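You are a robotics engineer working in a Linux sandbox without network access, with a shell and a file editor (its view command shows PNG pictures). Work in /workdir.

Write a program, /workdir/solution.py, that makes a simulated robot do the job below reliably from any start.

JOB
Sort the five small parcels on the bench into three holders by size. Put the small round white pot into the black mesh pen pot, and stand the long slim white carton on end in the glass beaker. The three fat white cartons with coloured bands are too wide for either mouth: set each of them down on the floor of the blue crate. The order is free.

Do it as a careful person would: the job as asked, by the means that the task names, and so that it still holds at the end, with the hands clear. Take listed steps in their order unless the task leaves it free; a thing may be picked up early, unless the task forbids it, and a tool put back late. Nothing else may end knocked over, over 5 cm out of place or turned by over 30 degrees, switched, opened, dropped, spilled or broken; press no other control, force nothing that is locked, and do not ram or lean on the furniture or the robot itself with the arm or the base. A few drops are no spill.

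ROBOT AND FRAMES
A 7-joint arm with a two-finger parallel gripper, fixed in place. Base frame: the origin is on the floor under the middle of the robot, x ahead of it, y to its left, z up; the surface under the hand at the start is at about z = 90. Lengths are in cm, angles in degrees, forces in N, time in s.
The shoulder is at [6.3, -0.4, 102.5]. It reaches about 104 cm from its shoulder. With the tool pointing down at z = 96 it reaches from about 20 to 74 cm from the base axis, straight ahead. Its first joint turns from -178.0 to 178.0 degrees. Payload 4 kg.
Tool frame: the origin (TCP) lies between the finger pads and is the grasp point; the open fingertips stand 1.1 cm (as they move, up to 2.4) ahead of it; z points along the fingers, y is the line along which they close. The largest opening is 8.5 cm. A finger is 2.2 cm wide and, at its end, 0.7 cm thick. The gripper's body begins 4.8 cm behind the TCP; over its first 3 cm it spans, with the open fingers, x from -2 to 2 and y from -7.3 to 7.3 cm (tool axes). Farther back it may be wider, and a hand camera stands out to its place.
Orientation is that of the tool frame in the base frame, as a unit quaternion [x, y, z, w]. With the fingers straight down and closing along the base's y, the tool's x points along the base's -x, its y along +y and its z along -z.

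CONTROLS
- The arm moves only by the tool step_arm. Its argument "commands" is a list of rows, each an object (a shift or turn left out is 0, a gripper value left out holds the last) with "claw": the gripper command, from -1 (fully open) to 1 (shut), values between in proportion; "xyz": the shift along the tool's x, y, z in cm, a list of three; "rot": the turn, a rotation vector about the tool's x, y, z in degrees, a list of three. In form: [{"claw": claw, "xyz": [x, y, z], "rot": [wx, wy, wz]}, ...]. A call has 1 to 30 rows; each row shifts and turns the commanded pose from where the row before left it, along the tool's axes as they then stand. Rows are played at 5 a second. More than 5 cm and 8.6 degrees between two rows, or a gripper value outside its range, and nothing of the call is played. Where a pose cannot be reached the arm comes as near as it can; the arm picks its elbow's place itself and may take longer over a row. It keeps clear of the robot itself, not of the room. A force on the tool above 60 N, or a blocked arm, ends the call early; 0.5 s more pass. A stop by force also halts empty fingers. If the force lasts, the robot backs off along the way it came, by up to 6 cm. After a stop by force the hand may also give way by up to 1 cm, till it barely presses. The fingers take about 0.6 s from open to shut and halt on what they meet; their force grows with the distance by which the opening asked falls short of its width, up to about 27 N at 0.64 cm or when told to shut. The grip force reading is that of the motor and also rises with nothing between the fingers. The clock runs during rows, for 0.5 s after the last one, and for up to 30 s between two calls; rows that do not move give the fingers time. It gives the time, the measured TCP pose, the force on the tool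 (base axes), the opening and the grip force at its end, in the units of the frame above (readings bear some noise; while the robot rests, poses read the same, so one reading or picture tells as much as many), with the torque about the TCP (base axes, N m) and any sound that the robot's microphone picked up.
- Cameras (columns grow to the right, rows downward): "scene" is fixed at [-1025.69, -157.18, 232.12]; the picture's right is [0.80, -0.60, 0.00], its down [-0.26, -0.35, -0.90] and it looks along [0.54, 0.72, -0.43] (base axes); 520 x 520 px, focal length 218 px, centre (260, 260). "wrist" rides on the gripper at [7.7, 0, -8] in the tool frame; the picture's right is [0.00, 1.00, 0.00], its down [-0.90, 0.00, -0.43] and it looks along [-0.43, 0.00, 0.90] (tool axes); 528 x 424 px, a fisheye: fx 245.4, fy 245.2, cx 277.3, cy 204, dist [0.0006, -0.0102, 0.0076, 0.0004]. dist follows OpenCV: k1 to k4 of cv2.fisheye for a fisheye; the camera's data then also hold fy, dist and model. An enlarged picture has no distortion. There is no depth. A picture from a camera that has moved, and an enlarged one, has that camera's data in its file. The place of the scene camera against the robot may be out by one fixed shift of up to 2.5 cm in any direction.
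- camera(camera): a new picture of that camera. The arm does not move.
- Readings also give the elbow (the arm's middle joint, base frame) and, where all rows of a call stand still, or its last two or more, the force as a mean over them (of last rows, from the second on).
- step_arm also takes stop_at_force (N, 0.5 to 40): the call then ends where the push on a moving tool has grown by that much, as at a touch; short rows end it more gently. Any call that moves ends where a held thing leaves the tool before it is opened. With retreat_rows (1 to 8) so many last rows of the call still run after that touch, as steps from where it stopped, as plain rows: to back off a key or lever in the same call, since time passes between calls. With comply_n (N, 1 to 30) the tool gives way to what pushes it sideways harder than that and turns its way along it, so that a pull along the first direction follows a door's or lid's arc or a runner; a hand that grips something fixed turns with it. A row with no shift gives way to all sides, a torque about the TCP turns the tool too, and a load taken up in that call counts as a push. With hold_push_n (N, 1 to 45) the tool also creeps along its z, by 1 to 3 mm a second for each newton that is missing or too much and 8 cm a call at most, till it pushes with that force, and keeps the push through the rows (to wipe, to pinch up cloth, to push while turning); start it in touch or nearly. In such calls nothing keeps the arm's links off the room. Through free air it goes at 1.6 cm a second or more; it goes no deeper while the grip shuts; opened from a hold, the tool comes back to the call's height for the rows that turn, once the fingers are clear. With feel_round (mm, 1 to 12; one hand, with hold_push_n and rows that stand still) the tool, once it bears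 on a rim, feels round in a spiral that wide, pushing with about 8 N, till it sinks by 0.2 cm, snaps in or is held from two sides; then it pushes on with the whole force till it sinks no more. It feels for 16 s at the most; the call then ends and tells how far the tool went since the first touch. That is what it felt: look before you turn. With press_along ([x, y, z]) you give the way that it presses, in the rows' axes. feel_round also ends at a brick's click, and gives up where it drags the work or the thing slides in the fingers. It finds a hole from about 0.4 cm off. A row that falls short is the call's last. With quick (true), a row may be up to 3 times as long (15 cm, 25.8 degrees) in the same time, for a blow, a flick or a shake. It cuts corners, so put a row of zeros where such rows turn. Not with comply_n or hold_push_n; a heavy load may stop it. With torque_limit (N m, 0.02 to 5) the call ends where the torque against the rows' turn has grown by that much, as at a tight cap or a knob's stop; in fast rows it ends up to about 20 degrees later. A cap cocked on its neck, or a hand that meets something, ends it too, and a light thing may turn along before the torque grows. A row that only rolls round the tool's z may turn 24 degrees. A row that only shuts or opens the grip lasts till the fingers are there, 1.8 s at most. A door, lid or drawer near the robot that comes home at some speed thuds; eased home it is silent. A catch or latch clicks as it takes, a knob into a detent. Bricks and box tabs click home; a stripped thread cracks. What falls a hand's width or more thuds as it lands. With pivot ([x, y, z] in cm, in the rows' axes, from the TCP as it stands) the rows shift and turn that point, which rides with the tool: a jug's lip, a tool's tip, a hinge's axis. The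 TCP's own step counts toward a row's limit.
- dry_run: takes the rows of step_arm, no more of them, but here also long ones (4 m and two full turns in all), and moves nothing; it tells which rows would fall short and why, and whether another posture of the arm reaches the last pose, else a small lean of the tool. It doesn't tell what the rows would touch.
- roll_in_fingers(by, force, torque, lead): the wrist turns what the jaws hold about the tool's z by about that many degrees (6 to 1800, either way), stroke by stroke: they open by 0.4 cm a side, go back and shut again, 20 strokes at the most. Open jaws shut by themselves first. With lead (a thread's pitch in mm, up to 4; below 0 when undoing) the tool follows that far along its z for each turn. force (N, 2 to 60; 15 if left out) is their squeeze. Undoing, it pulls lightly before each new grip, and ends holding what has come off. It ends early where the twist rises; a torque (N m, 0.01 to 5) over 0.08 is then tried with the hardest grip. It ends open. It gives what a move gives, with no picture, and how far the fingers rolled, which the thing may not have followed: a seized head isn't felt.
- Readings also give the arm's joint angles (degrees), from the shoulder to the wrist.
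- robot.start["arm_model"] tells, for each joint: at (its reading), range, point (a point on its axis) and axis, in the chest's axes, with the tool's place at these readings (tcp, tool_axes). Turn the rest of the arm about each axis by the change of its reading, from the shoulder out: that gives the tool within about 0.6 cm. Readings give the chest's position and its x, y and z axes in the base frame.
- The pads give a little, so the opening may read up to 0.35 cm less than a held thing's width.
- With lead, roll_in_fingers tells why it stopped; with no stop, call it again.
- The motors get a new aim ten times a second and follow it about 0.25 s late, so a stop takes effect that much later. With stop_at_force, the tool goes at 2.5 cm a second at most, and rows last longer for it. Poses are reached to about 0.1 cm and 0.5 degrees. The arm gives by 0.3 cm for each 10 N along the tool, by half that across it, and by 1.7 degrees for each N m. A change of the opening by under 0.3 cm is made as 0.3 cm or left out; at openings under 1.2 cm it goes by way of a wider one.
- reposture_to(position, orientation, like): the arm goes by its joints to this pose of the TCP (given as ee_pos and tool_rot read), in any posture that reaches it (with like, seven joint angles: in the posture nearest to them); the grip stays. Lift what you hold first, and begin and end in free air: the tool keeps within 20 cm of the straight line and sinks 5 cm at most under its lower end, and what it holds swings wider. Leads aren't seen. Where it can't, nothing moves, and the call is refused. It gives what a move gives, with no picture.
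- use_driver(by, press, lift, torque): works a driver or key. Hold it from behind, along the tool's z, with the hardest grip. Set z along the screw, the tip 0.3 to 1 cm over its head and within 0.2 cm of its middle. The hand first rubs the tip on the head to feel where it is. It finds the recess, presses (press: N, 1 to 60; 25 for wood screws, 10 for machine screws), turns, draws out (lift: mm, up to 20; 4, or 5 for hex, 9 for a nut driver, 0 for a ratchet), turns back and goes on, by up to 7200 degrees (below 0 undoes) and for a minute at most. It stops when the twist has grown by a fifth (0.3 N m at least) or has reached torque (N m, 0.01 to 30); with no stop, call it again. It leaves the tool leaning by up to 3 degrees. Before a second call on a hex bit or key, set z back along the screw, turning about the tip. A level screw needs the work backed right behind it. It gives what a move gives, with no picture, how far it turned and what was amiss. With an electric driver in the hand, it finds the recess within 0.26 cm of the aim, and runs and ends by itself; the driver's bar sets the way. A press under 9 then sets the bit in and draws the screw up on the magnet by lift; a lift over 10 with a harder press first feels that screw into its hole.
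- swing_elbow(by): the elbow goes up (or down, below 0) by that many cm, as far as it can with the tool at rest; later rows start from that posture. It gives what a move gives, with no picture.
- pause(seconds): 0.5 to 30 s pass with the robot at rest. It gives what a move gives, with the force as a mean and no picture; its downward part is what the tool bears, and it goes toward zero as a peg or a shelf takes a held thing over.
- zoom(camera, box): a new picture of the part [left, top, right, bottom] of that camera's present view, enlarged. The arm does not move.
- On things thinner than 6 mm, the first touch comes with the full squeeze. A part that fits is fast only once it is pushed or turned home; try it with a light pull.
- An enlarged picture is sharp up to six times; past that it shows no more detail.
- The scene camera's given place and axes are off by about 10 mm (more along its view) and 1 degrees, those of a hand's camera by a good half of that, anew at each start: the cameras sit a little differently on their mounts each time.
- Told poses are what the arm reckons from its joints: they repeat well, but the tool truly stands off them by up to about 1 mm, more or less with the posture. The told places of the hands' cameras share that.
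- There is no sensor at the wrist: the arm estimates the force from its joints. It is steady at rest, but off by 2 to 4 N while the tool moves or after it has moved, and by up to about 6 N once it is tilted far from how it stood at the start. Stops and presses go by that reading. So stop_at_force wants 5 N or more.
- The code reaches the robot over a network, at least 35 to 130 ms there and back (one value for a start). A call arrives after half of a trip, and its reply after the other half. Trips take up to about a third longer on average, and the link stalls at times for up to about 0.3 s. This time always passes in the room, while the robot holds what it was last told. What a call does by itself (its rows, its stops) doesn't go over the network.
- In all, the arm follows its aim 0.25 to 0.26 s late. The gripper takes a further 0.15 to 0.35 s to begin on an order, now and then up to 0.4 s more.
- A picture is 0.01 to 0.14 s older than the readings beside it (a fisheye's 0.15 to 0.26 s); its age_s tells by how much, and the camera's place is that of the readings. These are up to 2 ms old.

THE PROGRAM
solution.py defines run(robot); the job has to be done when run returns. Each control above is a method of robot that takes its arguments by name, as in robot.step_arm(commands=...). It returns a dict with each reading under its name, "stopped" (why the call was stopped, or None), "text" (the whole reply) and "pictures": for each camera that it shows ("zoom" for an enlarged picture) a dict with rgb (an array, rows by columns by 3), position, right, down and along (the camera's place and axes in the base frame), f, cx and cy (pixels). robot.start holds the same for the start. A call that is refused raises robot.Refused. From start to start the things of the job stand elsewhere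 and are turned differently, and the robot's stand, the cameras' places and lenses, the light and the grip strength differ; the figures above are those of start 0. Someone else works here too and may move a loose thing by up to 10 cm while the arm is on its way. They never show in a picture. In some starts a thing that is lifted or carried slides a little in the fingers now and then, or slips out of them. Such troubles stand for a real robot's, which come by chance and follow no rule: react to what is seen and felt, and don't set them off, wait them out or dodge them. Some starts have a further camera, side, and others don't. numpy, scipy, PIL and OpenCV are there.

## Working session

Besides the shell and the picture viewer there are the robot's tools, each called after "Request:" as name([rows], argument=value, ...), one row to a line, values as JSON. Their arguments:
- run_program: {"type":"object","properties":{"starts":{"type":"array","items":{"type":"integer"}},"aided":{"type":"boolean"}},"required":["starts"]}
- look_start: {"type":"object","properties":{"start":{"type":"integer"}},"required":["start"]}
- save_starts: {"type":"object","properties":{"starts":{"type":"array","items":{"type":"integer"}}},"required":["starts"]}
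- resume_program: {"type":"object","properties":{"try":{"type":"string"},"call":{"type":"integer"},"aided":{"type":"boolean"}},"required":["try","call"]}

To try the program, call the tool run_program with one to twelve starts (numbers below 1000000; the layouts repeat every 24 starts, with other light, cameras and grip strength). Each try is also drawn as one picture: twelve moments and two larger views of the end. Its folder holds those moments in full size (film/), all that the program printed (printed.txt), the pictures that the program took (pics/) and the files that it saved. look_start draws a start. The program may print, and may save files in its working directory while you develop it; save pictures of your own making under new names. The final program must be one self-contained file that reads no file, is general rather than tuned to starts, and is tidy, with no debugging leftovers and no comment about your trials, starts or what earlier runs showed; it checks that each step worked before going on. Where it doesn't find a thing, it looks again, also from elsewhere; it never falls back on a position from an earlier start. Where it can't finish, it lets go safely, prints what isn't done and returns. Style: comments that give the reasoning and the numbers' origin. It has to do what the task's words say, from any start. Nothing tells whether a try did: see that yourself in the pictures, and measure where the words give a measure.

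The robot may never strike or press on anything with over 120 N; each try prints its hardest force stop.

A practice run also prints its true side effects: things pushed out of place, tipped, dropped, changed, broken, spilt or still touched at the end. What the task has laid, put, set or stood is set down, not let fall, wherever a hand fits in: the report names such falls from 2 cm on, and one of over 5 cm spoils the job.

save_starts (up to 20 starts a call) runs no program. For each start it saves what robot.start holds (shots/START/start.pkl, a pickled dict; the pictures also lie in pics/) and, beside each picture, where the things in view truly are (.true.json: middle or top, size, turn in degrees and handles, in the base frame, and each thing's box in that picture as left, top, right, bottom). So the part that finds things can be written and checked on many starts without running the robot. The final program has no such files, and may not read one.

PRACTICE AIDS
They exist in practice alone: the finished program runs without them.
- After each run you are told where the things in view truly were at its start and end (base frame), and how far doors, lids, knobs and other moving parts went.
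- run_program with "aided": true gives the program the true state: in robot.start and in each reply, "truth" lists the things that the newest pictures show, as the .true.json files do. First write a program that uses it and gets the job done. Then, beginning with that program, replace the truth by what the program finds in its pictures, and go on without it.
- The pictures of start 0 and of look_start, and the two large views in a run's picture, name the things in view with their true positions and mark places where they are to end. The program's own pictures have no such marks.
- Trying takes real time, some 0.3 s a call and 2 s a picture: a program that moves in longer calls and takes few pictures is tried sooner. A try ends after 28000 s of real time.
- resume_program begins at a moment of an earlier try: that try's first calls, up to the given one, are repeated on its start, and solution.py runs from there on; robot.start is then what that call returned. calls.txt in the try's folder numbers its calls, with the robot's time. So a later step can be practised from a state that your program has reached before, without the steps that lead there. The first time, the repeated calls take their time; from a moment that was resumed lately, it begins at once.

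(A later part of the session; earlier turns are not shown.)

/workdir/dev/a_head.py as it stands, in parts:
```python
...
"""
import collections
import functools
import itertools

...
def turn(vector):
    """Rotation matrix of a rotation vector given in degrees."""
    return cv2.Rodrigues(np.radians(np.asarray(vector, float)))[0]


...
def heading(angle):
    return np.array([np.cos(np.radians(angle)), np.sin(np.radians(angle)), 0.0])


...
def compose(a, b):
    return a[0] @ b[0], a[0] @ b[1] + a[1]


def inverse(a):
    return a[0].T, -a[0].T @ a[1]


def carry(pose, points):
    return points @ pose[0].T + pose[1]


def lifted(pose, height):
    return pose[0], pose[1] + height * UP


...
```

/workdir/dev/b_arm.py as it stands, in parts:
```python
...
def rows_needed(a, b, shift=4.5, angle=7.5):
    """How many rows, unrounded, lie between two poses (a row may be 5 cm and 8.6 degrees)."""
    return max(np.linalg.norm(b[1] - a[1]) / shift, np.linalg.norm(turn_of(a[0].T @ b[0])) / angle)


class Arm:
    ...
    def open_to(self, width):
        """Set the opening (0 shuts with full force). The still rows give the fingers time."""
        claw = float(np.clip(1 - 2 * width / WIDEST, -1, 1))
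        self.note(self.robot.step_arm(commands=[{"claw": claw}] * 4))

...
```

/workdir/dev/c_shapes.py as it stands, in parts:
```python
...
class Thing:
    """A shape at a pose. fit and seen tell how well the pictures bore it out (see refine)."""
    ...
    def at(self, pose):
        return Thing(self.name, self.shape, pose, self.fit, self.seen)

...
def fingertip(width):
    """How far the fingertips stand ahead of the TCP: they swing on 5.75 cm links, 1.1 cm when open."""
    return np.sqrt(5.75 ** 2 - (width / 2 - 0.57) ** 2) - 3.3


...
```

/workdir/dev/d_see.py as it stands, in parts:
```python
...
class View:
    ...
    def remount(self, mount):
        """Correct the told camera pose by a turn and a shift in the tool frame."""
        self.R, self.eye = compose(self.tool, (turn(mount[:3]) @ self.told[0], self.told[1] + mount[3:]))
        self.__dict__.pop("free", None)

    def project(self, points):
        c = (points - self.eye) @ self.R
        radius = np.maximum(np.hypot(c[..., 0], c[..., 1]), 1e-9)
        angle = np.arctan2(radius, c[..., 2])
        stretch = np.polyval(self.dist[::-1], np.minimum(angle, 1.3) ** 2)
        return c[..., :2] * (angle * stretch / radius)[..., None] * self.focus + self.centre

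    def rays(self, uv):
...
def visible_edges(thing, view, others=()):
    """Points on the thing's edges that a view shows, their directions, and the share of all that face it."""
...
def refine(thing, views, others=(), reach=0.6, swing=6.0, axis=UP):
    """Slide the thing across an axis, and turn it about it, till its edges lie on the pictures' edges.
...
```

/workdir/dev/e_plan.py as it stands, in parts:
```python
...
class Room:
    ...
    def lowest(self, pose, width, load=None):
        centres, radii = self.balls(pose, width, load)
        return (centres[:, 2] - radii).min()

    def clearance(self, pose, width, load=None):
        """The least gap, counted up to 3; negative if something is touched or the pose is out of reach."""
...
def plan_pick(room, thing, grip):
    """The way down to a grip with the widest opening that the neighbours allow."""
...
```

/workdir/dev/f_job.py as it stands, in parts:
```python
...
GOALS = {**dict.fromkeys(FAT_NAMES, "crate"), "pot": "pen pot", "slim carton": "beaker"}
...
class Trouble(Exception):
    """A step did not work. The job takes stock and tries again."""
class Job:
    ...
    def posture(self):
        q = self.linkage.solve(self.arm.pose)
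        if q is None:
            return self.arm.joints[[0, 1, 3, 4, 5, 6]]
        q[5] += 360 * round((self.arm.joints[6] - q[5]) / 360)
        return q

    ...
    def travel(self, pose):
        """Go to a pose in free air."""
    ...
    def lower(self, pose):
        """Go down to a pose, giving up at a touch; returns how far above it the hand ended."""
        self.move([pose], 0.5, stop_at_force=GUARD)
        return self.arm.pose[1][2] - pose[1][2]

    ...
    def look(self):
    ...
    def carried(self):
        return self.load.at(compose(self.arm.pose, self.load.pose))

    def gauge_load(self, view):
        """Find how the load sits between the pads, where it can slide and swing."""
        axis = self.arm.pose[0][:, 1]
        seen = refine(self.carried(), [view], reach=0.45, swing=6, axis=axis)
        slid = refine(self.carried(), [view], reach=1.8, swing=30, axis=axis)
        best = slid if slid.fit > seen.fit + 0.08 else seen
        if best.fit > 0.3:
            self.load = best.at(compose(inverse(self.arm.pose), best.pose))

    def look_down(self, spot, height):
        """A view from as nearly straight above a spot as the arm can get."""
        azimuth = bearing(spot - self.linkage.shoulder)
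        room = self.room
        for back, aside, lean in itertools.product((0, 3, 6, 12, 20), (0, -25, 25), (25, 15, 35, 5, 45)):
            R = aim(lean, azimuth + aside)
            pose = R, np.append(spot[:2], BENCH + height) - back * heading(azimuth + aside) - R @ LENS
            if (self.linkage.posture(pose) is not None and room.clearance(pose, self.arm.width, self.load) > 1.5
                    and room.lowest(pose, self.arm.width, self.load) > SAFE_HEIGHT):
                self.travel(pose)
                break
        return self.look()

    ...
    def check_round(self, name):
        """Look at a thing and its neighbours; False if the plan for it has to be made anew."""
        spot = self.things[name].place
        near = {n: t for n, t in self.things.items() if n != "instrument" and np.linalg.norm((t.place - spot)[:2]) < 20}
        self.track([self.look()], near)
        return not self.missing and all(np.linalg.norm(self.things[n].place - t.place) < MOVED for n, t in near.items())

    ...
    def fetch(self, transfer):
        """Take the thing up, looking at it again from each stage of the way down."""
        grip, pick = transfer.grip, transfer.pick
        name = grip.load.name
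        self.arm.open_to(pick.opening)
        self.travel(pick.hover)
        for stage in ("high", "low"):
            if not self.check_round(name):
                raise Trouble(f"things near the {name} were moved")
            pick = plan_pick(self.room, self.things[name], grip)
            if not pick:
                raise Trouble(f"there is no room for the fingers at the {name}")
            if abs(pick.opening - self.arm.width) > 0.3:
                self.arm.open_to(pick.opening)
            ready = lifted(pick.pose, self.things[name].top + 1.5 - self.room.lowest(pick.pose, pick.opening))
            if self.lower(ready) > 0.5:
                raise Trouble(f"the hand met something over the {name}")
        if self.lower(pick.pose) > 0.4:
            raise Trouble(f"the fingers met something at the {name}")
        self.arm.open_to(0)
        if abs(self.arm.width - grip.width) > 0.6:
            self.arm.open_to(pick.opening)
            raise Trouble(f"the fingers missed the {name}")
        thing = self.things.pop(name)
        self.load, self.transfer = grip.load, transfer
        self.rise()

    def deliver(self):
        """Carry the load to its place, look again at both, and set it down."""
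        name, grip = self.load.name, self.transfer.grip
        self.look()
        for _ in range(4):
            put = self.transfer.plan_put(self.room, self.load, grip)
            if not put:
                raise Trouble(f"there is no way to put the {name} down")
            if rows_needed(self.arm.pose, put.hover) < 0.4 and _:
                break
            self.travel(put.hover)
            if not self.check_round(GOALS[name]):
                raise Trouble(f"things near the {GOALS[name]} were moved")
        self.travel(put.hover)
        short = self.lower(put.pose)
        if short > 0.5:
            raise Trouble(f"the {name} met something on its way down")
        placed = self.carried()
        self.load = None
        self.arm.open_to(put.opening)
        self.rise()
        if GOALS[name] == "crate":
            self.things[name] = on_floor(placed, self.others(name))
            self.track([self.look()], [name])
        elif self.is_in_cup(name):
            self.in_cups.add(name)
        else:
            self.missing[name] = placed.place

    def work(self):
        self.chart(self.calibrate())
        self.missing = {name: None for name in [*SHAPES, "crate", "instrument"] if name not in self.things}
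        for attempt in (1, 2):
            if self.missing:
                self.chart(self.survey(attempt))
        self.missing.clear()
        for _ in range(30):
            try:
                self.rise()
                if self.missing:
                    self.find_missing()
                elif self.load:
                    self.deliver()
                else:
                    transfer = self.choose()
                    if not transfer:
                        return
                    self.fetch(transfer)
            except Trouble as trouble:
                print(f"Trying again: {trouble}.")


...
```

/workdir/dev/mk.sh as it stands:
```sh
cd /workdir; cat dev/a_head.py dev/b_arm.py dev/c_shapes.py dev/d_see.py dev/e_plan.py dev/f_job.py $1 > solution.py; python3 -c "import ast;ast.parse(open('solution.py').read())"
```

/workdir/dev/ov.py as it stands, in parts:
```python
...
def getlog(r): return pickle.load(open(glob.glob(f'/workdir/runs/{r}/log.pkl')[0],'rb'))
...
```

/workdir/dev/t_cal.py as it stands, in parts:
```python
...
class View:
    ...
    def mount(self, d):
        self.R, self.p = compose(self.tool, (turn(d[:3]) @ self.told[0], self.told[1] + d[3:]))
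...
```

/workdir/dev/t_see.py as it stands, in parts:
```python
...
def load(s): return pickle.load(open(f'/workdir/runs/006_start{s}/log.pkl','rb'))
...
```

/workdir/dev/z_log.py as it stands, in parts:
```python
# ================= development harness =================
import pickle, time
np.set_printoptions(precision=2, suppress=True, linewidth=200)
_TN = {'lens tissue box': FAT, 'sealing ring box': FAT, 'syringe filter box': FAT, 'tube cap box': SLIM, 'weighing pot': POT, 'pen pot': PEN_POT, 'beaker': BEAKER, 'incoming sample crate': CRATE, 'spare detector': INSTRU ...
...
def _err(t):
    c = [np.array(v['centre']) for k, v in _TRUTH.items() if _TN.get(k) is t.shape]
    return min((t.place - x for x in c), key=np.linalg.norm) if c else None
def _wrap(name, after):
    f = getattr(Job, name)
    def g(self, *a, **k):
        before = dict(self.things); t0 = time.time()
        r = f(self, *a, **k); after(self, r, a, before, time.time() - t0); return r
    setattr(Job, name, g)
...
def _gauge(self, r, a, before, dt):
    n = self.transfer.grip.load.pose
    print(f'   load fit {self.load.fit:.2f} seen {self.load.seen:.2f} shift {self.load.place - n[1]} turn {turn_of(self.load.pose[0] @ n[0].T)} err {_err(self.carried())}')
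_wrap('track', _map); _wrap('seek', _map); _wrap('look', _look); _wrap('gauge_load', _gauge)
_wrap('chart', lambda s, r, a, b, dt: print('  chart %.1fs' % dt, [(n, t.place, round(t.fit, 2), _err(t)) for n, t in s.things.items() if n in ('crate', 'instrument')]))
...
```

View /tmp/o.png

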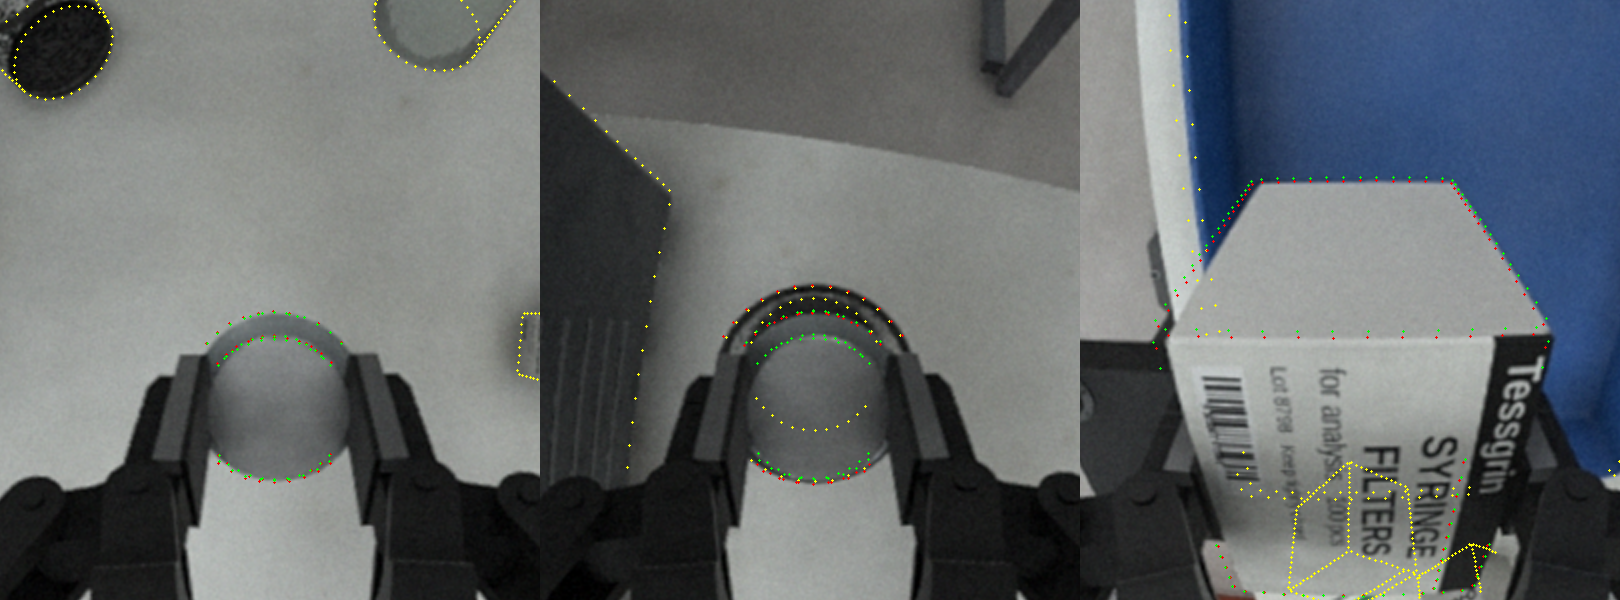

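```bash
cd /workdir && export OMP_NUM_THREADS=1 OPENBLAS_NUM_THREADS=1 && python3 - <<'E'
p='dev/a_head.py'; s=open(p).read()
s=s.replace("import collections\n","import collections\nimport copy\n")
open(p,'w').write(s)
p='dev/d_see.py'; s=open(p).read()
s=s.replace('''        self.R, self.eye = compose(self.tool, (turn(mount[:3]) @ self.told[0], self.told[1] + mount[3:]))
        self.__dict__.pop("free", None)
''','''        self.R, self.eye = compose(self.tool, (turn(mount[:3]) @ self.told[0], self.told[1] + mount[3:]))
        self.__dict__.pop("free", None)

    def imagined_at(self, tool):
        """This view as if the hand stood elsewhere, to tell what it would show from there."""
        view = copy.copy(self)
        view.free = self.free
        view.R, view.eye = compose(compose(tool, inverse(self.tool)), (self.R, self.eye))
        return view
''')
open(p,'w').write(s)
p='dev/f_job.py'; s=open(p).read()
a=s.index('    def gauge_load'); b=s.index('    def look_down')
s=s[:a]+'''    def gauge_load(self, view):
        """Find how the load sits between the pads, where it can slide and swing."""
        axis = self.arm.pose[0][:, 1]
        best = refine(self.carried(), [view], reach=0.3, swing=4, axis=axis)
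        if best.fit < 0.75 * self.load.fit:
            pad = np.array([0, 0, fingertip(self.arm.width) - 0.7])
            for swing in range(-48, 49, 8):
                R = turn([0, swing, 0])
                swung = self.load.at(compose(self.arm.pose, compose((R, pad - R @ pad), self.load.pose)))
                slid = refine(swung, [view], reach=1.5, swing=4, axis=axis)
                # The pads must still lie on it, and it cannot have risen.
                gripped = slid.distance(carry(self.arm.pose, pad)) < 0.8
                if gripped and slid.place[2] < self.carried().place[2] + 0.4 and slid.fit > best.fit + 0.05:
                    best = slid
        if best.fit > 0.3:
            self.load = best.at(compose(inverse(self.arm.pose), best.pose))

'''+s[b:]
a=s.index('        for stage in ("high", "low"):'); b=s.index('        if self.lower(pick.pose) > 0.4:')
s=s[:a]+'''        for gap in (1.5, None):
            if not self.check_round(name):
                raise Trouble(f"things near the {name} were moved")
            pick = plan_pick(self.room, self.things[name], grip)
            if not pick:
                raise Trouble(f"there is no room for the fingers at the {name}")
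            if abs(pick.opening - self.arm.width) > 0.3:
                self.arm.open_to(pick.opening)
            above = self.things[name].top + (gap or 1.0) - self.room.lowest(pick.pose, pick.opening)
            if self.lower(lifted(pick.pose, above)) > 0.5:
                raise Trouble(f"the hand met something over the {name}")
'''+s[b:]
s=s.replace('''        thing = self.things.pop(name)
        self.load, self.transfer = grip.load, transfer
''','''        del self.things[name]
        self.load, self.transfer = Thing(name, grip.load.shape, grip.load.pose, fit=0.7), transfer
''')
a=s.index('    def deliver'); b=s.index('        short = self.lower(put.pose)')
s=s[:a]+'''    def plan_put(self):
        put = self.transfer.plan_put(self.room, self.load, self.transfer.grip)
        if not put:
            raise Trouble(f"there is no way to put the {self.load.name} down")
        return put

    def beside(self, hover, holder, view):
        """A pose near a hover from which the load does not hide the holder."""
        room, shares = self.room, []
        for distance, side in itertools.product((0, 4, 7), range(0, 360, 45)):
            pose = hover[0], hover[1] + distance * heading(side)
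            if self.linkage.posture(pose) is not None and room.clearance(pose, self.arm.width, self.load) > 1.0:
                shares.append((visible_edges(holder, view.imagined_at(pose))[2].sum() - 0.015 * distance, pose))
        return max(shares, key=lambda share: share[0], default=(0, hover))[1]

    def deliver(self):
        """Carry the load to its place, look again at both, and set it down."""
        name, holder = self.load.name, GOALS[self.load.name]
        view = self.look()
        self.travel(self.beside(self.plan_put().hover, self.things[holder], view))
        for _ in range(3):
            if not self.check_round(holder):
                raise Trouble(f"things near the {holder} were moved")
            put = self.plan_put()
            arrived = rows_needed(self.arm.pose, put.hover) < 0.3
            self.travel(put.hover)
            if arrived:
                break
'''+s[b:]
s=s.replace("for _ in range(30):","for _ in range(22):")
open(p,'w').write(s)
p='dev/z_log.py'; s=open(p).read()
s=s.replace("import pickle, time\n","import pickle, time, builtins\n_F = open('trace.txt', 'w')\ndef print(*a):\n    builtins.print(*a, file=_F, flush=True)\n    if str(a[0]).startswith(('Trying', 'Not', 'All')): builtins.print(*a)\n")
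s=s.replace('''err {_err(self.carried())}')''','''err {_err(self.carried())} tilt {[v.get("tilt") for k, v in _TRUTH.items() if _TN.get(k) is self.load.shape]}')''')
s=s.replace("_wrap('track', _map)","_wrap('plan_put', lambda s, r, a, b, dt: print(f'  plan_put {r.pose[1]} fall {r.fall:.1f} cost {r.cost:.1f} {dt:.1f}s')); _wrap('track', _map)")
open(p,'w').write(s)
E
sh dev/mk.sh dev/z_log.py
```

```text
(no output)
```

Request:
run_program(starts=[0,1,2,3], aided=true)

```text
start 0: the program ran to its end; ended at 267 s after 172 calls; force stops 0; side effects: pack tipped; picture: runs/010_start0/film.png
truly, at the start (base frame, cm): weighing pot middle [65.0, -3.0, 92.6], turned -158.0 degrees; pen pot middle [86.1, 10.0, 94.9], turned 65.0 degrees; tube cap box middle [64.6, -26.4, 92.0], turned 175.0 degrees; lab stand middle [-1007.2, 0.6, 115.0], turned -41.0 degrees; sealing ring box middle [43.3, 6.7, 94.2], turned -128.0 degrees; incoming sample crate top [38.0, 47.0, 90.5], turned 0.0 degrees; lens tissue box middle [31.5, 20.2, 94.2], turned -127.0 degrees; syringe filter box middle [26.0, -10.1, 94.2], turned 150.0 degrees; incoming sample crate middle [38.0, 47.0, 93.5], turned -90.0 degrees; spare detector middle [76.9, 40.0, 105.0], turned -90.0 degrees
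truly, at the end (base frame, cm): weighing pot middle [85.0, 9.9, 93.0], turned -144.0 degrees; pen pot middle [86.1, 10.0, 94.9], turned 65.0 degrees; tube cap box middle [88.6, -16.9, 95.4], turned 76.0 degrees; beaker middle [87.6, -16.5, 95.5], turned 99.0 degrees; lab stand middle [-1007.2, 0.6, 115.0], turned -41.0 degrees; laminated log sheet middle [100.9, -16.5, 128.0], turned -90.0 degrees
Trying again: the third fat carton slipped out.
Trying again: the arm was stopped on its way (None).
Trying again: the first fat carton slipped out.
Trying again: the first fat carton slipped out.
All five parcels are sorted.

start 1: the program ran to its end; ended at 404 s after 284 calls; force stops 0; side effects: pack broken; picture: runs/010_start1/film.png
truly, at the start (base frame, cm): weighing pot middle [78.4, -16.1, 92.6], turned 179.0 degrees; pen pot middle [77.7, 15.3, 94.9], turned -132.0 degrees; tube cap box middle [39.3, 0.9, 92.0], turned -87.0 degrees; beaker middle [50.0, -14.8, 95.5], turned -58.0 degrees; sealing ring box middle [50.9, 13.9, 94.2], turned 62.0 degrees; incoming sample crate top [43.5, 40.0, 90.5], turned 0.0 degrees; lens tissue box middle [36.6, 12.5, 94.2], turned -93.0 degrees; syringe filter box middle [38.0, -16.4, 94.2], turned 31.0 degrees
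truly, at the end (base frame, cm): weighing pot middle [78.4, -16.1, 92.6], turned 179.0 degrees; pen pot middle [77.7, 15.3, 94.9], turned -132.0 degrees; tube cap box middle [39.3, 0.9, 92.0], turned -87.0 degrees; beaker middle [50.0, -14.8, 95.5], turned -58.0 degrees; sealing ring box middle [55.2, 11.5, 94.2], turned 57.0 degrees; incoming sample crate top [43.5, 40.0, 90.5], turned 0.0 degrees; lens tissue box middle [36.6, 12.5, 94.2], turned -93.0 degrees; syringe filter box middle [38.0, -16.4, 94.2], turned 31.0 degrees; incoming sample crate middle [43.5, 40.0, 93.5], turned -90.0 degrees
Trying again: the fingers missed the second fat carton.
Trying again: the fingers missed the second fat carton.
Trying again: the fingers missed the second fat carton.
Trying again: the fingers missed the second fat carton.
Trying again: the fingers missed the second fat carton.
Trying again: the fingers missed the second fat carton.
Trying again: the fingers missed the second fat carton.
Trying again: the fingers missed the second fat carton.
Trying again: the fingers missed the second fat carton.
Trying again: the fingers missed the second fat carton.
Trying again: the fingers missed the second fat carton.
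Trying again: the fingers missed the second fat carton.
Trying again: the fingers missed the second fat carton.
Trying again: the fingers missed the second fat carton.
Trying again: the fingers missed the second fat carton.
Trying again: the fingers missed the second fat carton.
Trying again: the fingers missed the second fat carton.
Trying again: the fingers missed the second fat carton.
Trying again: the fingers missed the second fat carton.
Trying again: the fingers missed the second fat carton.
Trying again: the fingers missed the second fat carton.
Trying again: the fingers missed the second fat carton.
Not done: first fat carton, second fat carton, third fat carton, pot, slim carton

start 2: the program ran to its end; ended at 372 s after 245 calls; force stops 0; side effects: none; picture: runs/010_start2/film.png
truly, at the start (base frame, cm): weighing pot middle [52.0, -5.7, 92.6], turned -171.0 degrees; pen pot middle [67.3, 23.2, 94.9], turned -101.0 degrees; tube cap box middle [36.6, -14.9, 92.0], turned -38.0 degrees; beaker middle [71.7, 8.5, 95.5], turned 20.0 degrees; sealing ring box middle [39.8, 33.1, 94.2], turned -138.0 degrees; incoming sample crate top [43.0, 59.8, 90.5], turned 0.0 degrees; lens tissue box middle [47.8, 21.2, 94.2], turned -158.0 degrees; syringe filter box middle [39.0, 8.5, 94.2], turned 6.0 degrees
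truly, at the end (base frame, cm): weighing pot middle [68.8, 23.9, 93.0], turned -150.0 degrees; pen pot middle [67.8, 23.4, 94.9], turned -100.0 degrees; tube cap box middle [33.1, -4.8, 91.9], turned 18.0 degrees; beaker middle [71.7, 8.5, 95.5], turned 20.0 degrees; sealing ring box middle [37.5, 48.7, 94.7], turned -89.0 degrees; incoming sample crate top [43.0, 59.8, 90.5], turned 0.0 degrees; lens tissue box middle [37.0, 60.7, 94.7], turned -90.0 degrees; syringe filter box middle [44.3, 63.3, 94.7], turned 66.0 degrees
Trying again: things near the second fat carton were moved.
Trying again: the third fat carton slipped out.
Trying again: things near the pen pot were moved.
Trying again: things near the pen pot were moved.
Trying again: things near the beaker were moved.
Trying again: the slim carton slipped out.
Trying again: things near the slim carton were moved.
Trying again: things near the slim carton were moved.
Not done: slim carton

start 3: the program ran to its end; ended at 259 s after 152 calls; force stops 0; side effects: pack broken; picture: runs/010_start3/film.png
truly, at the start (base frame, cm): weighing pot middle [49.1, 9.3, 92.6], turned -84.0 degrees; pen pot middle [61.6, 26.9, 94.9], turned 27.0 degrees; tube cap box middle [34.8, -15.6, 92.0], turned -65.0 degrees; beaker middle [63.2, 7.8, 95.5], turned 30.0 degrees; sealing ring box middle [44.3, 20.9, 94.2], turned -65.0 degrees; incoming sample crate top [40.4, 45.0, 90.5], turned 0.0 degrees; lens tissue box middle [33.5, 16.0, 94.2], turned 72.0 degrees; syringe filter box middle [46.9, -1.0, 94.2], turned 25.0 degrees; incoming sample crate middle [40.4, 45.0, 93.5], turned -90.0 degrees
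truly, at the end (base frame, cm): weighing pot middle [61.9, 27.5, 93.0], turned -9.0 degrees; pen pot middle [61.8, 26.9, 94.9], turned 27.0 degrees; tube cap box middle [63.2, 7.4, 95.4], turned -168.0 degrees; beaker middle [63.2, 7.8, 95.5], turned 30.0 degrees; sealing ring box middle [46.0, 34.0, 94.7], turned 180.0 degrees; incoming sample crate top [40.4, 45.0, 90.5], turned 0.0 degrees; lens tissue box middle [34.8, 34.7, 94.7], turned 91.0 degrees; syringe filter box middle [34.7, 45.6, 94.7], turned 90.0 degrees; incoming sample crate middle [40.4, 45.0, 93.5], turned -90.0 degrees
All five parcels are sorted.
```

```bash
cd /workdir && echo S1; grep -E "open_to|SOUND|STOP|TRUTH|Trying" runs/010_start1/trace.txt | head -14 | cut -c1-170; echo S3; grep -E "open_to 0|SOUND|STOP|Trying|CHOOSE|load|plan_put|in cup" runs/010_start3/trace.txt | cut -c1-170; echo S0;  grep -E "open_to 0|SOUND|STOP|TRUTH|Trying|CHOOSE|load|plan_put|in cup" runs/010_start0/trace.txt | cut -c1-190; ls runs/010_start3
```

```text
S1
  open_to 8.40 -> 8.51 f 0.1
      SOUND heard: crack
  open_to 0.00 -> 5.31 f 31.4
  open_to 8.40 -> 8.44 f 0.1
Trying again: the fingers missed the second fat carton.
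  open_to 8.40 -> 8.44 f 0.0
      TRUTH sealing ring box [51.0, 13.8, 94.2] 62.0 -> [51.3, 13.7, 94.2] 62.0 [90.0, 98.5]
  open_to 0.00 -> 5.2 f 34.0
  open_to 8.40 -> 8.39 f 0.1
Trying again: the fingers missed the second fat carton.
  open_to 8.40 -> 8.39 f 0.1
      TRUTH sealing ring box [51.3, 13.7, 94.2] 62.0 -> [51.7, 13.5, 94.2] 62.0 [90.0, 98.5]
  open_to 0.00 -> 5.15 f 33.8
  open_to 8.40 -> 8.44 f 0.0
S3
CHOOSE 0.2s ('third fat carton', [0.0, 0.0, 0.0, 3.6, 6.0, 4.2], np.float64(0.7), np.float64(8.399999999999999))
  open_to 0.00 -> 5.98 f 34.0
   load fit 0.79 seen 0.79 shift [-0.16 -0.    0.24] turn [-0.    0.29  0.  ] err [-0.04 -0.01 -0.25] tilt [0, 0, 0]
  plan_put [34.4  45.36 97.55] fall 0.0 cost 0.0 0.0s
   load fit 0.82 seen 0.79 shift [-0.29  0.    0.37] turn [-0.    1.49  0.  ] err [ 0.   -0.25 -0.41] tilt [0, 0, 0]
  plan_put [34.74 45.83 97.68] fall 0.0 cost 0.0 0.0s
   load fit 0.82 seen 0.79 shift [-0.35  0.    0.38] turn [-0.    1.41  0.  ] err [-0.01 -0.31 -0.41] tilt [0, 0, 2]
  plan_put [34.74 45.86 97.68] fall 0.0 cost 0.0 0.0s
CHOOSE 0.1s ('second fat carton', [0.0, 0.0, 0.0, 3.6, 6.0, 4.2], np.float64(0.7), np.float64(8.4))
  open_to 0.00 -> 5.61 f 28.1
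   load fit 0.74 seen 0.79 shift [-0.04  0.    0.41] turn [-0.   1.2 -0. ] err [-0.02 -0.15 -0.28] tilt [0, 0, 0]
  plan_put [34.77 34.74 97.72] fall 0.0 cost 0.1 0.0s
   load fit 0.71 seen 0.78 shift [-0.04  0.    0.33] turn [-0.    1.37 -0.  ] err [ 0.05 -0.17 -0.19] tilt [0, 1, 0]
  plan_put [34.77 34.75 97.64] fall 0.0 cost 0.1 0.0s
CHOOSE 0.0s ('first fat carton', [0.0, 0.0, 0.0, 3.6, 6.0, 4.2], np.float64(0.9), np.float64(8.400000000000002))
  open_to 0.00 -> 5.81 f 33.7
   load fit 0.89 seen 0.78 shift [-0.17 -0.    0.17] turn [-0.    0.65  0.  ] err [ 0.1  -0.17 -0.09] tilt [0, 0, 0]
  plan_put [46.57 34.68 97.48] fall 0.0 cost 0.1 0.0s
   load fit 0.92 seen 0.79 shift [0.09 0.   0.08] turn [-0.   -0.09  0.  ] err [ 0.13  0.01 -0.02] tilt [1, 0, 0]
  plan_put [46.3 34.  97.4] fall 0.0 cost 0.1 0.0s
   load fit 0.94 seen 0.79 shift [0.14 0.   0.07] turn [-0.    0.17  0.  ] err [0.1  0.01 0.04] tilt [0, 0, 0]
  plan_put [46.09 33.96 97.38] fall 0.0 cost 0.1 0.0s
CHOOSE 3.2s ('pot', [0.0, 0.0, 0.0, 1.3499999999999999, 3.5, 2.6], np.float64(5.4), np.float64(5.9))
  open_to 0.00 -> 3.54 f 33.9
   load fit 0.76 seen 0.67 shift [ 0.02 -0.   -0.2 ] turn [ 0.   -2.46  0.  ] err [0.09 0.01 0.13] tilt [0]
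  plan_put [62.08 26.71 98.52] fall 2.0 cost 5.3 0.2s
   load fit 0.83 seen 0.68 shift [ 0.12  0.   -0.24] turn [ 0.   -1.26  0.  ] err [ 0.2  -0.1   0.26] tilt [2]
  plan_put [61.47 26.54 98.58] fall 2.1 cost 5.3 0.3s
   load fit 0.63 seen 0.67 shift [-0.3  -0.    0.16] turn [ 0.   -2.29  0.  ] err [ 0.01 -0.25 -0.22] tilt [1]
  plan_put [61.77 26.99 98.59] fall 1.7 cost 4.5 0.2s
  in cup ('pot',) True 0.7487997355840422 1.0 [ 0.17 -0.03  0.12] 1.1922047062351948
CHOOSE 1.2s ('slim carton', [45.0, 0.0, 0.5, 1.6, 4.0, 5.0], np.float64(6.9), np.float64(6.4))
      SOUND heard: crack
  open_to 0.00 -> 3.64 f 34.0
   load fit 0.92 seen 0.50 shift [-0.23 -0.    0.06] turn [ 0.   -1.57  0.  ] err [-0.1  -0.15  0.18] tilt [0]
  plan_put [ 63.05   8.76 102.78] fall 2.1 cost 5.9 0.1s
   load fit 0.92 seen 0.62 shift [-0.53  0.   -0.04] turn [ 0.   -5.28  0.  ] err [-0.18  0.41 -0.35] tilt [92]
  plan_put [ 62.96   9.05 102.77] fall 2.0 cost 5.7 0.1s
   load fit 1.10 seen 0.62 shift [-0.45  0.    0.14] turn [ 0.   -3.02  0.  ] err [-0.09  0.27 -0.4 ] tilt [96]
  plan_put [ 62.97   9.02 102.77] fall 1.9 cost 5.5 0.1s
   load fit 1.12 seen 0.62 shift [-0.49 -0.    0.15] turn [ 0.   -3.19  0.  ] err [-0.11  0.23 -0.48] tilt [93]
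  plan_put [ 62.97   9.02 102.8 ] fall 1.9 cost 5.5 0.1s
  in cup ('slim carton',) True 0.6949431528573592 1.0000000000000002 [-0.01 -0.03  0.1 ] 1.2417810478355853
CHOOSE 0.0s None
S0
CHOOSE 0.2s ('third fat carton', [0.0, 0.0, 0.0, 3.6, 6.0, 4.2], np.float64(0.6), np.float64(8.4))
  open_to 0.00 -> 5.99 f 26.9
   load fit 0.81 seen 0.80 shift [ 0.03  0.   -0.12] turn [ 0.   -0.55 -0.  ] err [ 0.12 -0.05  0.04] tilt [0, 0, 0]
  plan_put [31.91 46.99 97.2 ] fall 0.0 cost 0.0 0.0s
   load fit 0.65 seen 0.81 shift [-0.08  0.   -0.37] turn [ 0.   -0.81 -0.  ] err [0.03 0.01 0.37] tilt [0, 0, 1]
  plan_put [32.32 47.   96.94] fall 0.0 cost 0.0 0.0s
   load fit 0.60 seen 0.81 shift [-0.06  0.   -0.39] turn [ 0.   -0.81 -0.  ] err [-0.03  0.04  0.39] tilt [0, 0, 1]
  plan_put [32.32 46.98 96.92] fall 0.0 cost 0.0 0.0s
      STOP step_arm stopped in row 1: the held thing left the tool; the commanded pose is now the measured one [32.21, 46.97, 109.0] [-0.5, 0.0, -1.3] 4.92
      SOUND heard: thud
Trying again: the third fat carton slipped out.
      STOP step_arm stopped in row 1: the held thing left the tool; the commanded pose is now the measured one [32.11, 47.02, 109.15] [0.3, 1.2, -0.3] 0.0
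Trying again: the arm was stopped on its way (None).
CHOOSE 0.1s ('second fat carton', [0.0, 0.0, 0.0, 3.6, 6.0, 4.2], np.float64(0.7), np.float64(8.4))
      TRUTH lens tissue box [31.5, 20.2, 94.2] -127.0 -> [31.7, 20.1, 94.2] -127.0 [90.0, 98.5]
  open_to 0.00 -> 5.85 f 27.0
   load fit 0.61 seen 0.79 shift [ 0.06  0.   -0.06] turn [-0.   -0.55  0.  ] err [-0.03 -0.01  0.11] tilt [0, 0, 0]
  plan_put [32.29 36.07 97.25] fall 0.0 cost 0.0 0.0s
   load fit 0.65 seen 0.80 shift [-0.05  0.    0.01] turn [-0.   -0.37  0.  ] err [ 0.02 -0.1   0.09] tilt [0, 0, 0]
  plan_put [32.29 36.19 97.32] fall 0.0 cost 0.0 0.0s
CHOOSE 0.0s ('first fat carton', [0.0, 0.0, 0.0, 3.6, 6.0, 4.2], np.float64(0.7), np.float64(8.4))
      TRUTH sealing ring box [43.3, 6.7, 94.2] -128.0 -> [43.5, 6.6, 94.2] -127.0 [90.0, 98.5]
  open_to 0.00 -> 5.74 f 25.0
   load fit 0.73 seen 0.79 shift [-0.02  0.    0.02] turn [-0.   -0.43  0.  ] err [-0.02  0.03  0.04] tilt [0, 0, 0]
  plan_put [43.92 46.92 97.33] fall 0.0 cost 0.1 0.0s
      STOP step_arm stopped in row 6: the held thing left the tool; the commanded pose is now the measured one [48.11, 16.96, 110.84] [0.8, 0.4, -1.8] 0.0
Trying again: the first fat carton slipped out.
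CHOOSE 0.0s ('first fat carton', [0.0, 0.0, 0.0, 3.6, 6.0, 4.2], np.float64(0.7), np.float64(8.400000000000002))
  open_to 0.00 -> 5.74 f 26.0
   load fit 0.76 seen 0.79 shift [ 0.   -0.    0.06] turn [-0.   -0.26  0.  ] err [ 0.   -0.    0.01] tilt [0, 0, 0]
  plan_put [43.92 46.9  97.37] fall 0.0 cost 0.1 0.0s
      STOP step_arm stopped in row 12: the held thing left the tool; the commanded pose is now the measured one [47.01, 39.44, 110.52] [0.6, 0.2, -0.9] 1.66
Trying again: the first fat carton slipped out.
CHOOSE 1.1s ('pot', [30.0, 0.0, 0.5, 0.7999999999999999, 3.5, 2.6], np.float64(10.1), np.float64(5.9))
  open_to 0.00 -> 3.51 f 26.7
   load fit 0.74 seen 0.66 shift [ 0.14  0.   -0.25] turn [ 0.   -0.31  0.  ] err [0.1  0.01 0.2 ] tilt [0]
  plan_put [ 85.78   9.87 100.68] fall 4.0 cost 9.1 0.1s
   load fit 0.63 seen 0.62 shift [ 0.25 -0.   -0.33] turn [-0.   -1.68  0.  ] err [ 0.11 -0.01  0.33] tilt [1]
  plan_put [ 85.72   9.85 100.43] fall 3.9 cost 9.0 0.1s
   load fit 0.81 seen 0.63 shift [ 0.15 -0.   -0.29] turn [-0.   0.4  0. ] err [0.13 0.05 0.23] tilt [2]
  plan_put [ 85.7    9.84 100.64] fall 4.0 cost 9.1 0.1s
      TRUTH weighing pot [86.3, 10.0, 96.9] -148.0 -> [85.0, 9.9, 93.0] -144.0 [90.4, 95.7]
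  in cup ('pot',) True 0.7418579828275358 1.0 [ 0.07 -0.07  0.12] 0.9389876116886501
CHOOSE 0.5s ('slim carton', [45.0, 0.0, 0.5, 1.6, 4.0, 5.0], np.float64(7.0), np.float64(6.4))
  open_to 0.00 -> 3.77 f 27.0
   load fit 0.86 seen 0.50 shift [-0.31  0.   -0.32] turn [-0.   -4.35 -0.  ] err [-0.   -0.19  0.55] tilt [2]
  plan_put [ 86.83 -16.48 102.84] fall 2.4 cost 5.8 0.1s
   load fit 0.91 seen 0.50 shift [-0.1  -0.    0.16] turn [ 0.    0.26 -0.  ] err [-0.42  0.07 -0.46] tilt [100]
  plan_put [ 86.44 -16.34 102.89] fall 2.2 cost 5.4 0.1s
   load fit 0.84 seen 0.50 shift [-0.35 -0.   -0.12] turn [ 0.   -4.77 -0.  ] err [-0.82  0.12 -0.44] tilt [96]
  plan_put [ 86.37 -16.33 102.78] fall 2.2 cost 5.4 0.1s
   load fit 0.91 seen 0.50 shift [-0.27 -0.    0.15] turn [ 0.   -1.28 -0.  ] err [-0.48  0.09 -0.58] tilt [101]
  plan_put [ 86.42 -16.33 102.88] fall 2.1 cost 5.2 0.1s
      TRUTH tube cap box [88.1, -16.7, 98.2] 80.0 -> [88.6, -16.9, 95.4] 76.0 [90.4, 100.4]
  in cup ('slim carton',) True 0.5708483931170276 1.0 [-0.01 -0.2   0.1 ] 0.9878263332320415
CHOOSE 0.0s None
calls.txt
film
film.png
log.pkl
pics
printed.txt
solution.py
trace.txt
```

```bash
cd /workdir && export OMP_NUM_THREADS=1 OPENBLAS_NUM_THREADS=1 && python3 - <<'E'
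exec(open('dev/ov.py').read().split("if __name__")[0])
for r in('010_start0','010_start2'):
    log=getlog(r)
    for k,v in log[-1]['truth'].items():
        if 'box' in k or 'pot' in k: print(k,v)
E
grep -n -A12 "slipped" runs/010_start0/trace.txt | grep -E "look|carton:|Trying" | cut -c1-150; echo; grep -E "STOP|TRUTH|Trying|CHOOSE|gone|slim carton:|pen pot:|beaker:|plan_put" runs/010_start2/trace.txt | cut -c1-170
```

```text
weighing pot {'name': 'weighing pot', 'centre': [85.0, 9.9, 93.0], 'size': [4.8, 4.8, 5.3], 'yaw': -144.0, 'tilt': 0, 'foot_top_z': [90.4, 95.7]}
pen pot {'name': 'pen pot', 'centre': [86.1, 10.0, 94.9], 'size': [8.0, 8.0, 9.8], 'yaw': 65.0, 'tilt': 0, 'foot_top_z': [90.0, 99.8]}
tube cap box {'name': 'tube cap box', 'centre': [88.6, -16.9, 95.4], 'size': [4.0, 10.0, 4.0], 'yaw': 76.0, 'tilt': 90, 'foot_top_z': [90.4, 100.4]}
sealing ring box {'name': 'sealing ring box', 'centre': [42.5, 36.0, 93.4], 'size': [8.0, 6.0, 8.5], 'yaw': -101.0, 'tilt': 90, 'foot_top_z': [90.4, 96.4]}
lens tissue box {'name': 'lens tissue box', 'centre': [32.3, 36.1, 94.7], 'size': [8.0, 6.0, 8.5], 'yaw': -90.0, 'tilt': 0, 'foot_top_z': [90.5, 99.0]}
syringe filter box {'name': 'syringe filter box', 'centre': [32.3, 46.9, 94.7], 'size': [8.0, 6.0, 8.5], 'yaw': -90.0, 'tilt': 0, 'foot_top_z': [90.5, 99.0]}
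weighing pot {'name': 'weighing pot', 'centre': [68.8, 23.9, 93.0], 'size': [4.8, 4.8, 5.3], 'yaw': -150.0, 'tilt': 0, 'foot_top_z': [90.4, 95.7]}
pen pot {'name': 'pen pot', 'centre': [67.8, 23.4, 94.9], 'size': [8.0, 8.0, 9.8], 'yaw': -100.0, 'tilt': 0, 'foot_top_z': [90.0, 99.8]}
tube cap box {'name': 'tube cap box', 'centre': [33.1, -4.8, 91.9], 'size': [4.0, 10.0, 4.0], 'yaw': 18.0, 'tilt': 90, 'foot_top_z': [89.9, 93.9]}
sealing ring box {'name': 'sealing ring box', 'centre': [37.5, 48.7, 94.7], 'size': [8.0, 6.0, 8.5], 'yaw': -89.0, 'tilt': 0, 'foot_top_z': [90.5, 99.0]}
lens tissue box {'name': 'lens tissue box', 'centre': [37.0, 60.7, 94.7], 'size': [8.0, 6.0, 8.5], 'yaw': -90.0, 'tilt': 0, 'foot_top_z': [90.5, 99.0]}
syringe filter box {'name': 'syringe filter box', 'centre': [44.3, 63.3, 94.7], 'size': [8.0, 6.0, 8.5], 'yaw': 66.0, 'tilt': 0, 'foot_top_z': [90.5, 99.0]}
39:Trying again: the third fat carton slipped out.
41-Trying again: the arm was stopped on its way (None).
42-  look 12 t=77 at [ 24.81  47.01 115.45] j [ 46.  10. -26.  82.   7.  64.  -5.] w 0.0
43-  look 13 t=80 at [ 36.15  40.57 115.49] j [ 36.   9. -20.  82.   4.  64.  -3.] w 0.0
44-   third fat carton: [32.38 46.83 94.75] fit 1.00 seen 2.0 err [ 0.08 -0.07  0.05] up [0. 0. 1.]
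47-  look 14 t=88 at [ 31.54  20.21 103.79] j [ 25.   4. -15. 104.   1.  72.  14.] w 8.4
48-   first fat carton: [43.51  6.52 94.25] fit 0.66 seen 1.0 err [ 0.21 -0.18  0.05] up [0. 0. 1.]
49-   second fat carton: [31.64 20.06 94.25] fit 0.74 seen 1.0 err [ 0.14 -0.14  0.05] up [0. 0. 1.]
51-  look 15 t=91 at [ 31.63  20.04 101.2 ] j [ 24.   6. -14. 108.   1.  67.  14.] w 8.4
84:Trying again: the first fat carton slipped out.
85-  look 22 t=142 at [ 42.39  21.65 115.49] j [ 17.  -3. -13.  94.  -1.  63.   1.] w 0.0
86-  look 23 t=145 at [ 47.13   9.62 115.44] j [ 9. -3. -4. 95. -1. 63.  1.] w 0.0
87-   first fat carton: [46.78 12.54 94.25] fit 0.81 seen 1.8 err [ 0.08 -0.06  0.05] up [0. 0. 1.]
90-  look 24 t=152 at [ 46.84  12.47 103.77] j [10. 17. -9. 88.  3. 75. 38.] w 8.47
91-   first fat carton: [46.78 12.51 94.25] fit 0.62 seen 1.0 err [ 0.08 -0.09  0.05] up [0. 0. 1.]
93-  look 25 t=156 at [ 46.72  12.52 101.21] j [10. 18. -9. 91.  3. 71. 38.] w 8.47
94-   first fat carton: [46.78 12.53 94.25] fit 0.62 seen 1.0 err [ 0.08 -0.07  0.05] up [0. 0. 1.]
102:Trying again: the first fat carton slipped out.
103-  look 27 t=173 at [ 39.91  41.71 115.51] j [ 40.  13. -13.  77.   4.  65.  -3.] w 0.0
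104-  look 28 t=176 at [ 48.93  32.26 115.5 ] j [31. 13. -8. 78.  3. 65. -2.] w 0.0
105-   second fat carton: [32.24 36.11 94.76] fit 0.91 seen 0.6 err [-0.06  0.01  0.06] up [0. 0. 1.]
106-   first fat carton: [42.81 35.63 93.5 ] fit 0.75 seen 1.5 err [ 0.31 -0.37  0.1 ] up [0. 1. 0.]
109-  look 29 t=187 at [ 64.61  -3.13 104.68] j [ 2. 19.  9. 91. -8. 40. 10.] w 5.96
112-  look 30 t=192 at [64.34 -3.13 98.9 ] j [  1.  22.   7.  98. -10.  30.  12.] w 5.96

   pen pot: [67.42 23.43 94.9 ] fit 0.79 seen 6.9 err [0.12 0.23 0.  ] up [0. 0. 1.]
   beaker: [71.86  8.73 95.5 ] fit 0.72 seen 7.3 err [0.16 0.23 0.  ] up [0. 0. 1.]
   slim carton: [ 36.73 -14.61  92.  ] fit 0.64 seen 5.4 err [0.13 0.29 0.  ] up [0. 0. 1.]
CHOOSE 0.1s ('second fat carton', [0.0, 0.0, 0.0, 3.6, 6.0, 4.2], np.float64(0.6), np.float64(8.400000000000002))
      TRUTH sealing ring box [39.8, 33.1, 94.2] -138.0 -> [45.3, 35.1, 94.2] -138.0 [90.0, 98.5]
      TRUTH sealing ring box [45.3, 35.1, 94.2] -138.0 -> [45.6, 35.3, 94.2] -138.0 [90.0, 98.5]
Trying again: things near the second fat carton were moved.
CHOOSE 0.1s ('second fat carton', [0.0, 0.0, 0.0, 3.6, 6.0, 4.2], np.float64(0.6), np.float64(8.400000000000002))
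  plan_put [37.46 48.69 97.6 ] fall 0.0 cost 0.0 0.0s
  plan_put [37.46 48.85 97.78] fall 0.0 cost 0.0 0.0s
      TRUTH sealing ring box [37.5, 48.7, 95.1] -90.0 -> [37.5, 48.7, 94.7] -89.0 [90.5, 99.0]
CHOOSE 0.2s ('first fat carton', [12.0, 0.0, 0.4, 3.4336706473457927, 6.0, 4.2], np.float64(1.1), np.float64(8.4))
   pen pot: [67.34 23.42 94.9 ] fit 0.83 seen 0.6 err [0.04 0.22 0.  ] up [0. 0. 1.]
  plan_put [37.39 59.4  97.76] fall 0.0 cost 0.0 0.0s
  plan_put [36.97 59.67 97.76] fall 0.0 cost 0.0 0.0s
  plan_put [36.96 60.5  98.17] fall 0.0 cost 0.0 0.0s
      TRUTH lens tissue box [37.1, 60.6, 95.3] -89.0 -> [37.1, 60.7, 94.7] -90.0 [90.5, 99.0]
CHOOSE 0.1s ('third fat carton', [12.0, 0.0, 0.4, 3.4336706473457927, 6.0, 4.2], np.float64(1.2), np.float64(8.400000000000002))
  plan_put [36.93 71.53 97.86] fall 0.0 cost 0.2 0.0s
      STOP step_arm stopped in row 22: the held thing left the tool; the commanded pose is now the measured one [44.08, 62.23, 110.46] [-0.5, 2.2, 0.4] 2.16
Trying again: the third fat carton slipped out.
CHOOSE 2.1s ('pot', [0.0, 0.0, 0.0, 1.3499999999999999, 3.5, 2.6], np.float64(7.8), np.float64(5.9))
      TRUTH weighing pot [52.0, -5.7, 92.6] -171.0 -> [52.0, -5.5, 92.7] -171.0 [90.0, 95.3]
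  plan_put [ 67.    23.29 100.41] fall 3.9 cost 9.1 0.1s
   gone pen pot
   beaker: [71.77  8.6  95.5 ] fit 0.70 seen 1.0 err [0.07 0.1  0.  ] up [0. 0. 1.]
Trying again: things near the pen pot were moved.
   beaker: [71.74  8.67 95.5 ] fit 0.65 seen 2.0 err [0.04 0.17 0.  ] up [0. 0. 1.]
   pen pot: [67.4  23.37 94.9 ] fit 0.72 seen 1.7 err [0.1  0.17 0.  ] up [0. 0. 1.]
  plan_put [ 67.04  23.24 100.41] fall 3.7 cost 8.7 0.2s
   gone pen pot
   beaker: [71.79  8.58 95.5 ] fit 0.69 seen 1.0 err [0.09 0.08 0.  ] up [0. 0. 1.]
Trying again: things near the pen pot were moved.
   beaker: [71.75  8.62 95.5 ] fit 0.66 seen 2.0 err [0.05 0.12 0.  ] up [0. 0. 1.]
   pen pot: [67.42 23.31 94.9 ] fit 0.74 seen 1.7 err [0.12 0.11 0.  ] up [0. 0. 1.]
  plan_put [ 66.97  23.15 100.64] fall 4.0 cost 9.2 0.1s
   beaker: [71.75  8.62 95.5 ] fit 0.70 seen 1.0 err [0.05 0.12 0.  ] up [0. 0. 1.]
   pen pot: [67.32 23.27 94.9 ] fit 0.76 seen 0.8 err [0.02 0.07 0.  ] up [0. 0. 1.]
  plan_put [ 66.86  23.1  100.61] fall 3.8 cost 8.8 0.1s
   beaker: [71.81  8.62 95.5 ] fit 0.62 seen 1.0 err [0.11 0.12 0.  ] up [0. 0. 1.]
  plan_put [ 66.94  23.13 100.67] fall 4.0 cost 9.2 0.1s
      TRUTH pen pot [67.3, 23.2, 94.9] -101.0 -> [68.2, 23.6, 94.9] -100.0 [90.0, 99.8]
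      TRUTH weighing pot [68.4, 23.7, 97.4] -150.0 -> [69.2, 24.0, 93.0] -150.0 [90.4, 95.7]
      TRUTH weighing pot [69.2, 24.0, 93.0] -150.0 -> [68.8, 23.9, 93.0] -150.0 [90.4, 95.7]
      TRUTH pen pot [68.1, 23.6, 94.9] -100.0 -> [67.8, 23.4, 94.9] -100.0 [90.0, 99.8]
CHOOSE 1.1s ('slim carton', [45.0, 0.0, 0.5, 1.6, 4.0, 5.0], np.float64(6.7), np.float64(6.4))
   slim carton: [ 36.72 -14.65  92.  ] fit 0.78 seen 1.0 err [0.12 0.25 0.  ] up [0. 0. 1.]
   slim carton: [ 36.69 -14.67  92.  ] fit 0.69 seen 1.0 err [0.09 0.23 0.  ] up [0. 0. 1.]
  plan_put [ 70.61   8.41 102.91] fall 2.0 cost 5.0 0.1s
   gone pen pot
   beaker: [71.81  8.89 95.5 ] fit 0.65 seen 0.6 err [0.11 0.39 0.  ] up [0. 0. 1.]
Trying again: things near the beaker were moved.
   beaker: [71.78  8.57 95.5 ] fit 0.62 seen 1.9 err [0.08 0.07 0.  ] up [0. 0. 1.]
      STOP step_arm stopped in row 5: the held thing left the tool; the commanded pose is now the measured one [34.32, 8.57, 127.35] [0.7, -0.3, 1.3] 0.0
Trying again: the slim carton slipped out.
   beaker: [71.73  8.58 95.5 ] fit 0.68 seen 2.0 err [0.03 0.08 0.  ] up [0. 0. 1.]
   slim carton: [33.25 -4.53 92.  ] fit 0.84 seen 2.0 err [0.15 0.27 0.1 ] up [-1.  0.  0.]
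   beaker: [71.85  8.71 95.5 ] fit 0.74 seen 5.2 err [0.15 0.21 0.  ] up [0. 0. 1.]
   slim carton: [33.21 -4.53 92.  ] fit 0.81 seen 2.9 err [0.11 0.27 0.1 ] up [-1.  0.  0.]
   beaker: [71.84  8.7  95.5 ] fit 0.70 seen 5.2 err [0.14 0.2  0.  ] up [0. 0. 1.]
   slim carton: [33.21 -4.57 92.  ] fit 0.81 seen 4.0 err [0.11 0.23 0.1 ] up [-1.  0.  0.]
   pen pot: [67.86 23.65 94.9 ] fit 0.68 seen 5.7 err [0.06 0.25 0.  ] up [0. 0. 1.]
CHOOSE 1.1s ('slim carton', [45.0, 0.0, 0.5, 1.6, 4.0, 5.0], np.float64(6.7), np.float64(6.4))
   gone slim carton
Trying again: things near the slim carton were moved.
   slim carton: [33.24 -4.66 92.  ] fit 0.87 seen 2.0 err [0.14 0.14 0.1 ] up [-1.  0.  0.]
CHOOSE 1.1s ('slim carton', [45.0, 0.0, 0.5, 1.6, 4.0, 5.0], np.float64(6.7), np.float64(6.4))
   gone slim carton
Trying again: things near the slim carton were moved.
   slim carton: [33.24 -4.45 92.  ] fit 0.83 seen 2.0 err [0.14 0.35 0.1 ] up [-1.  0.  0.]
```

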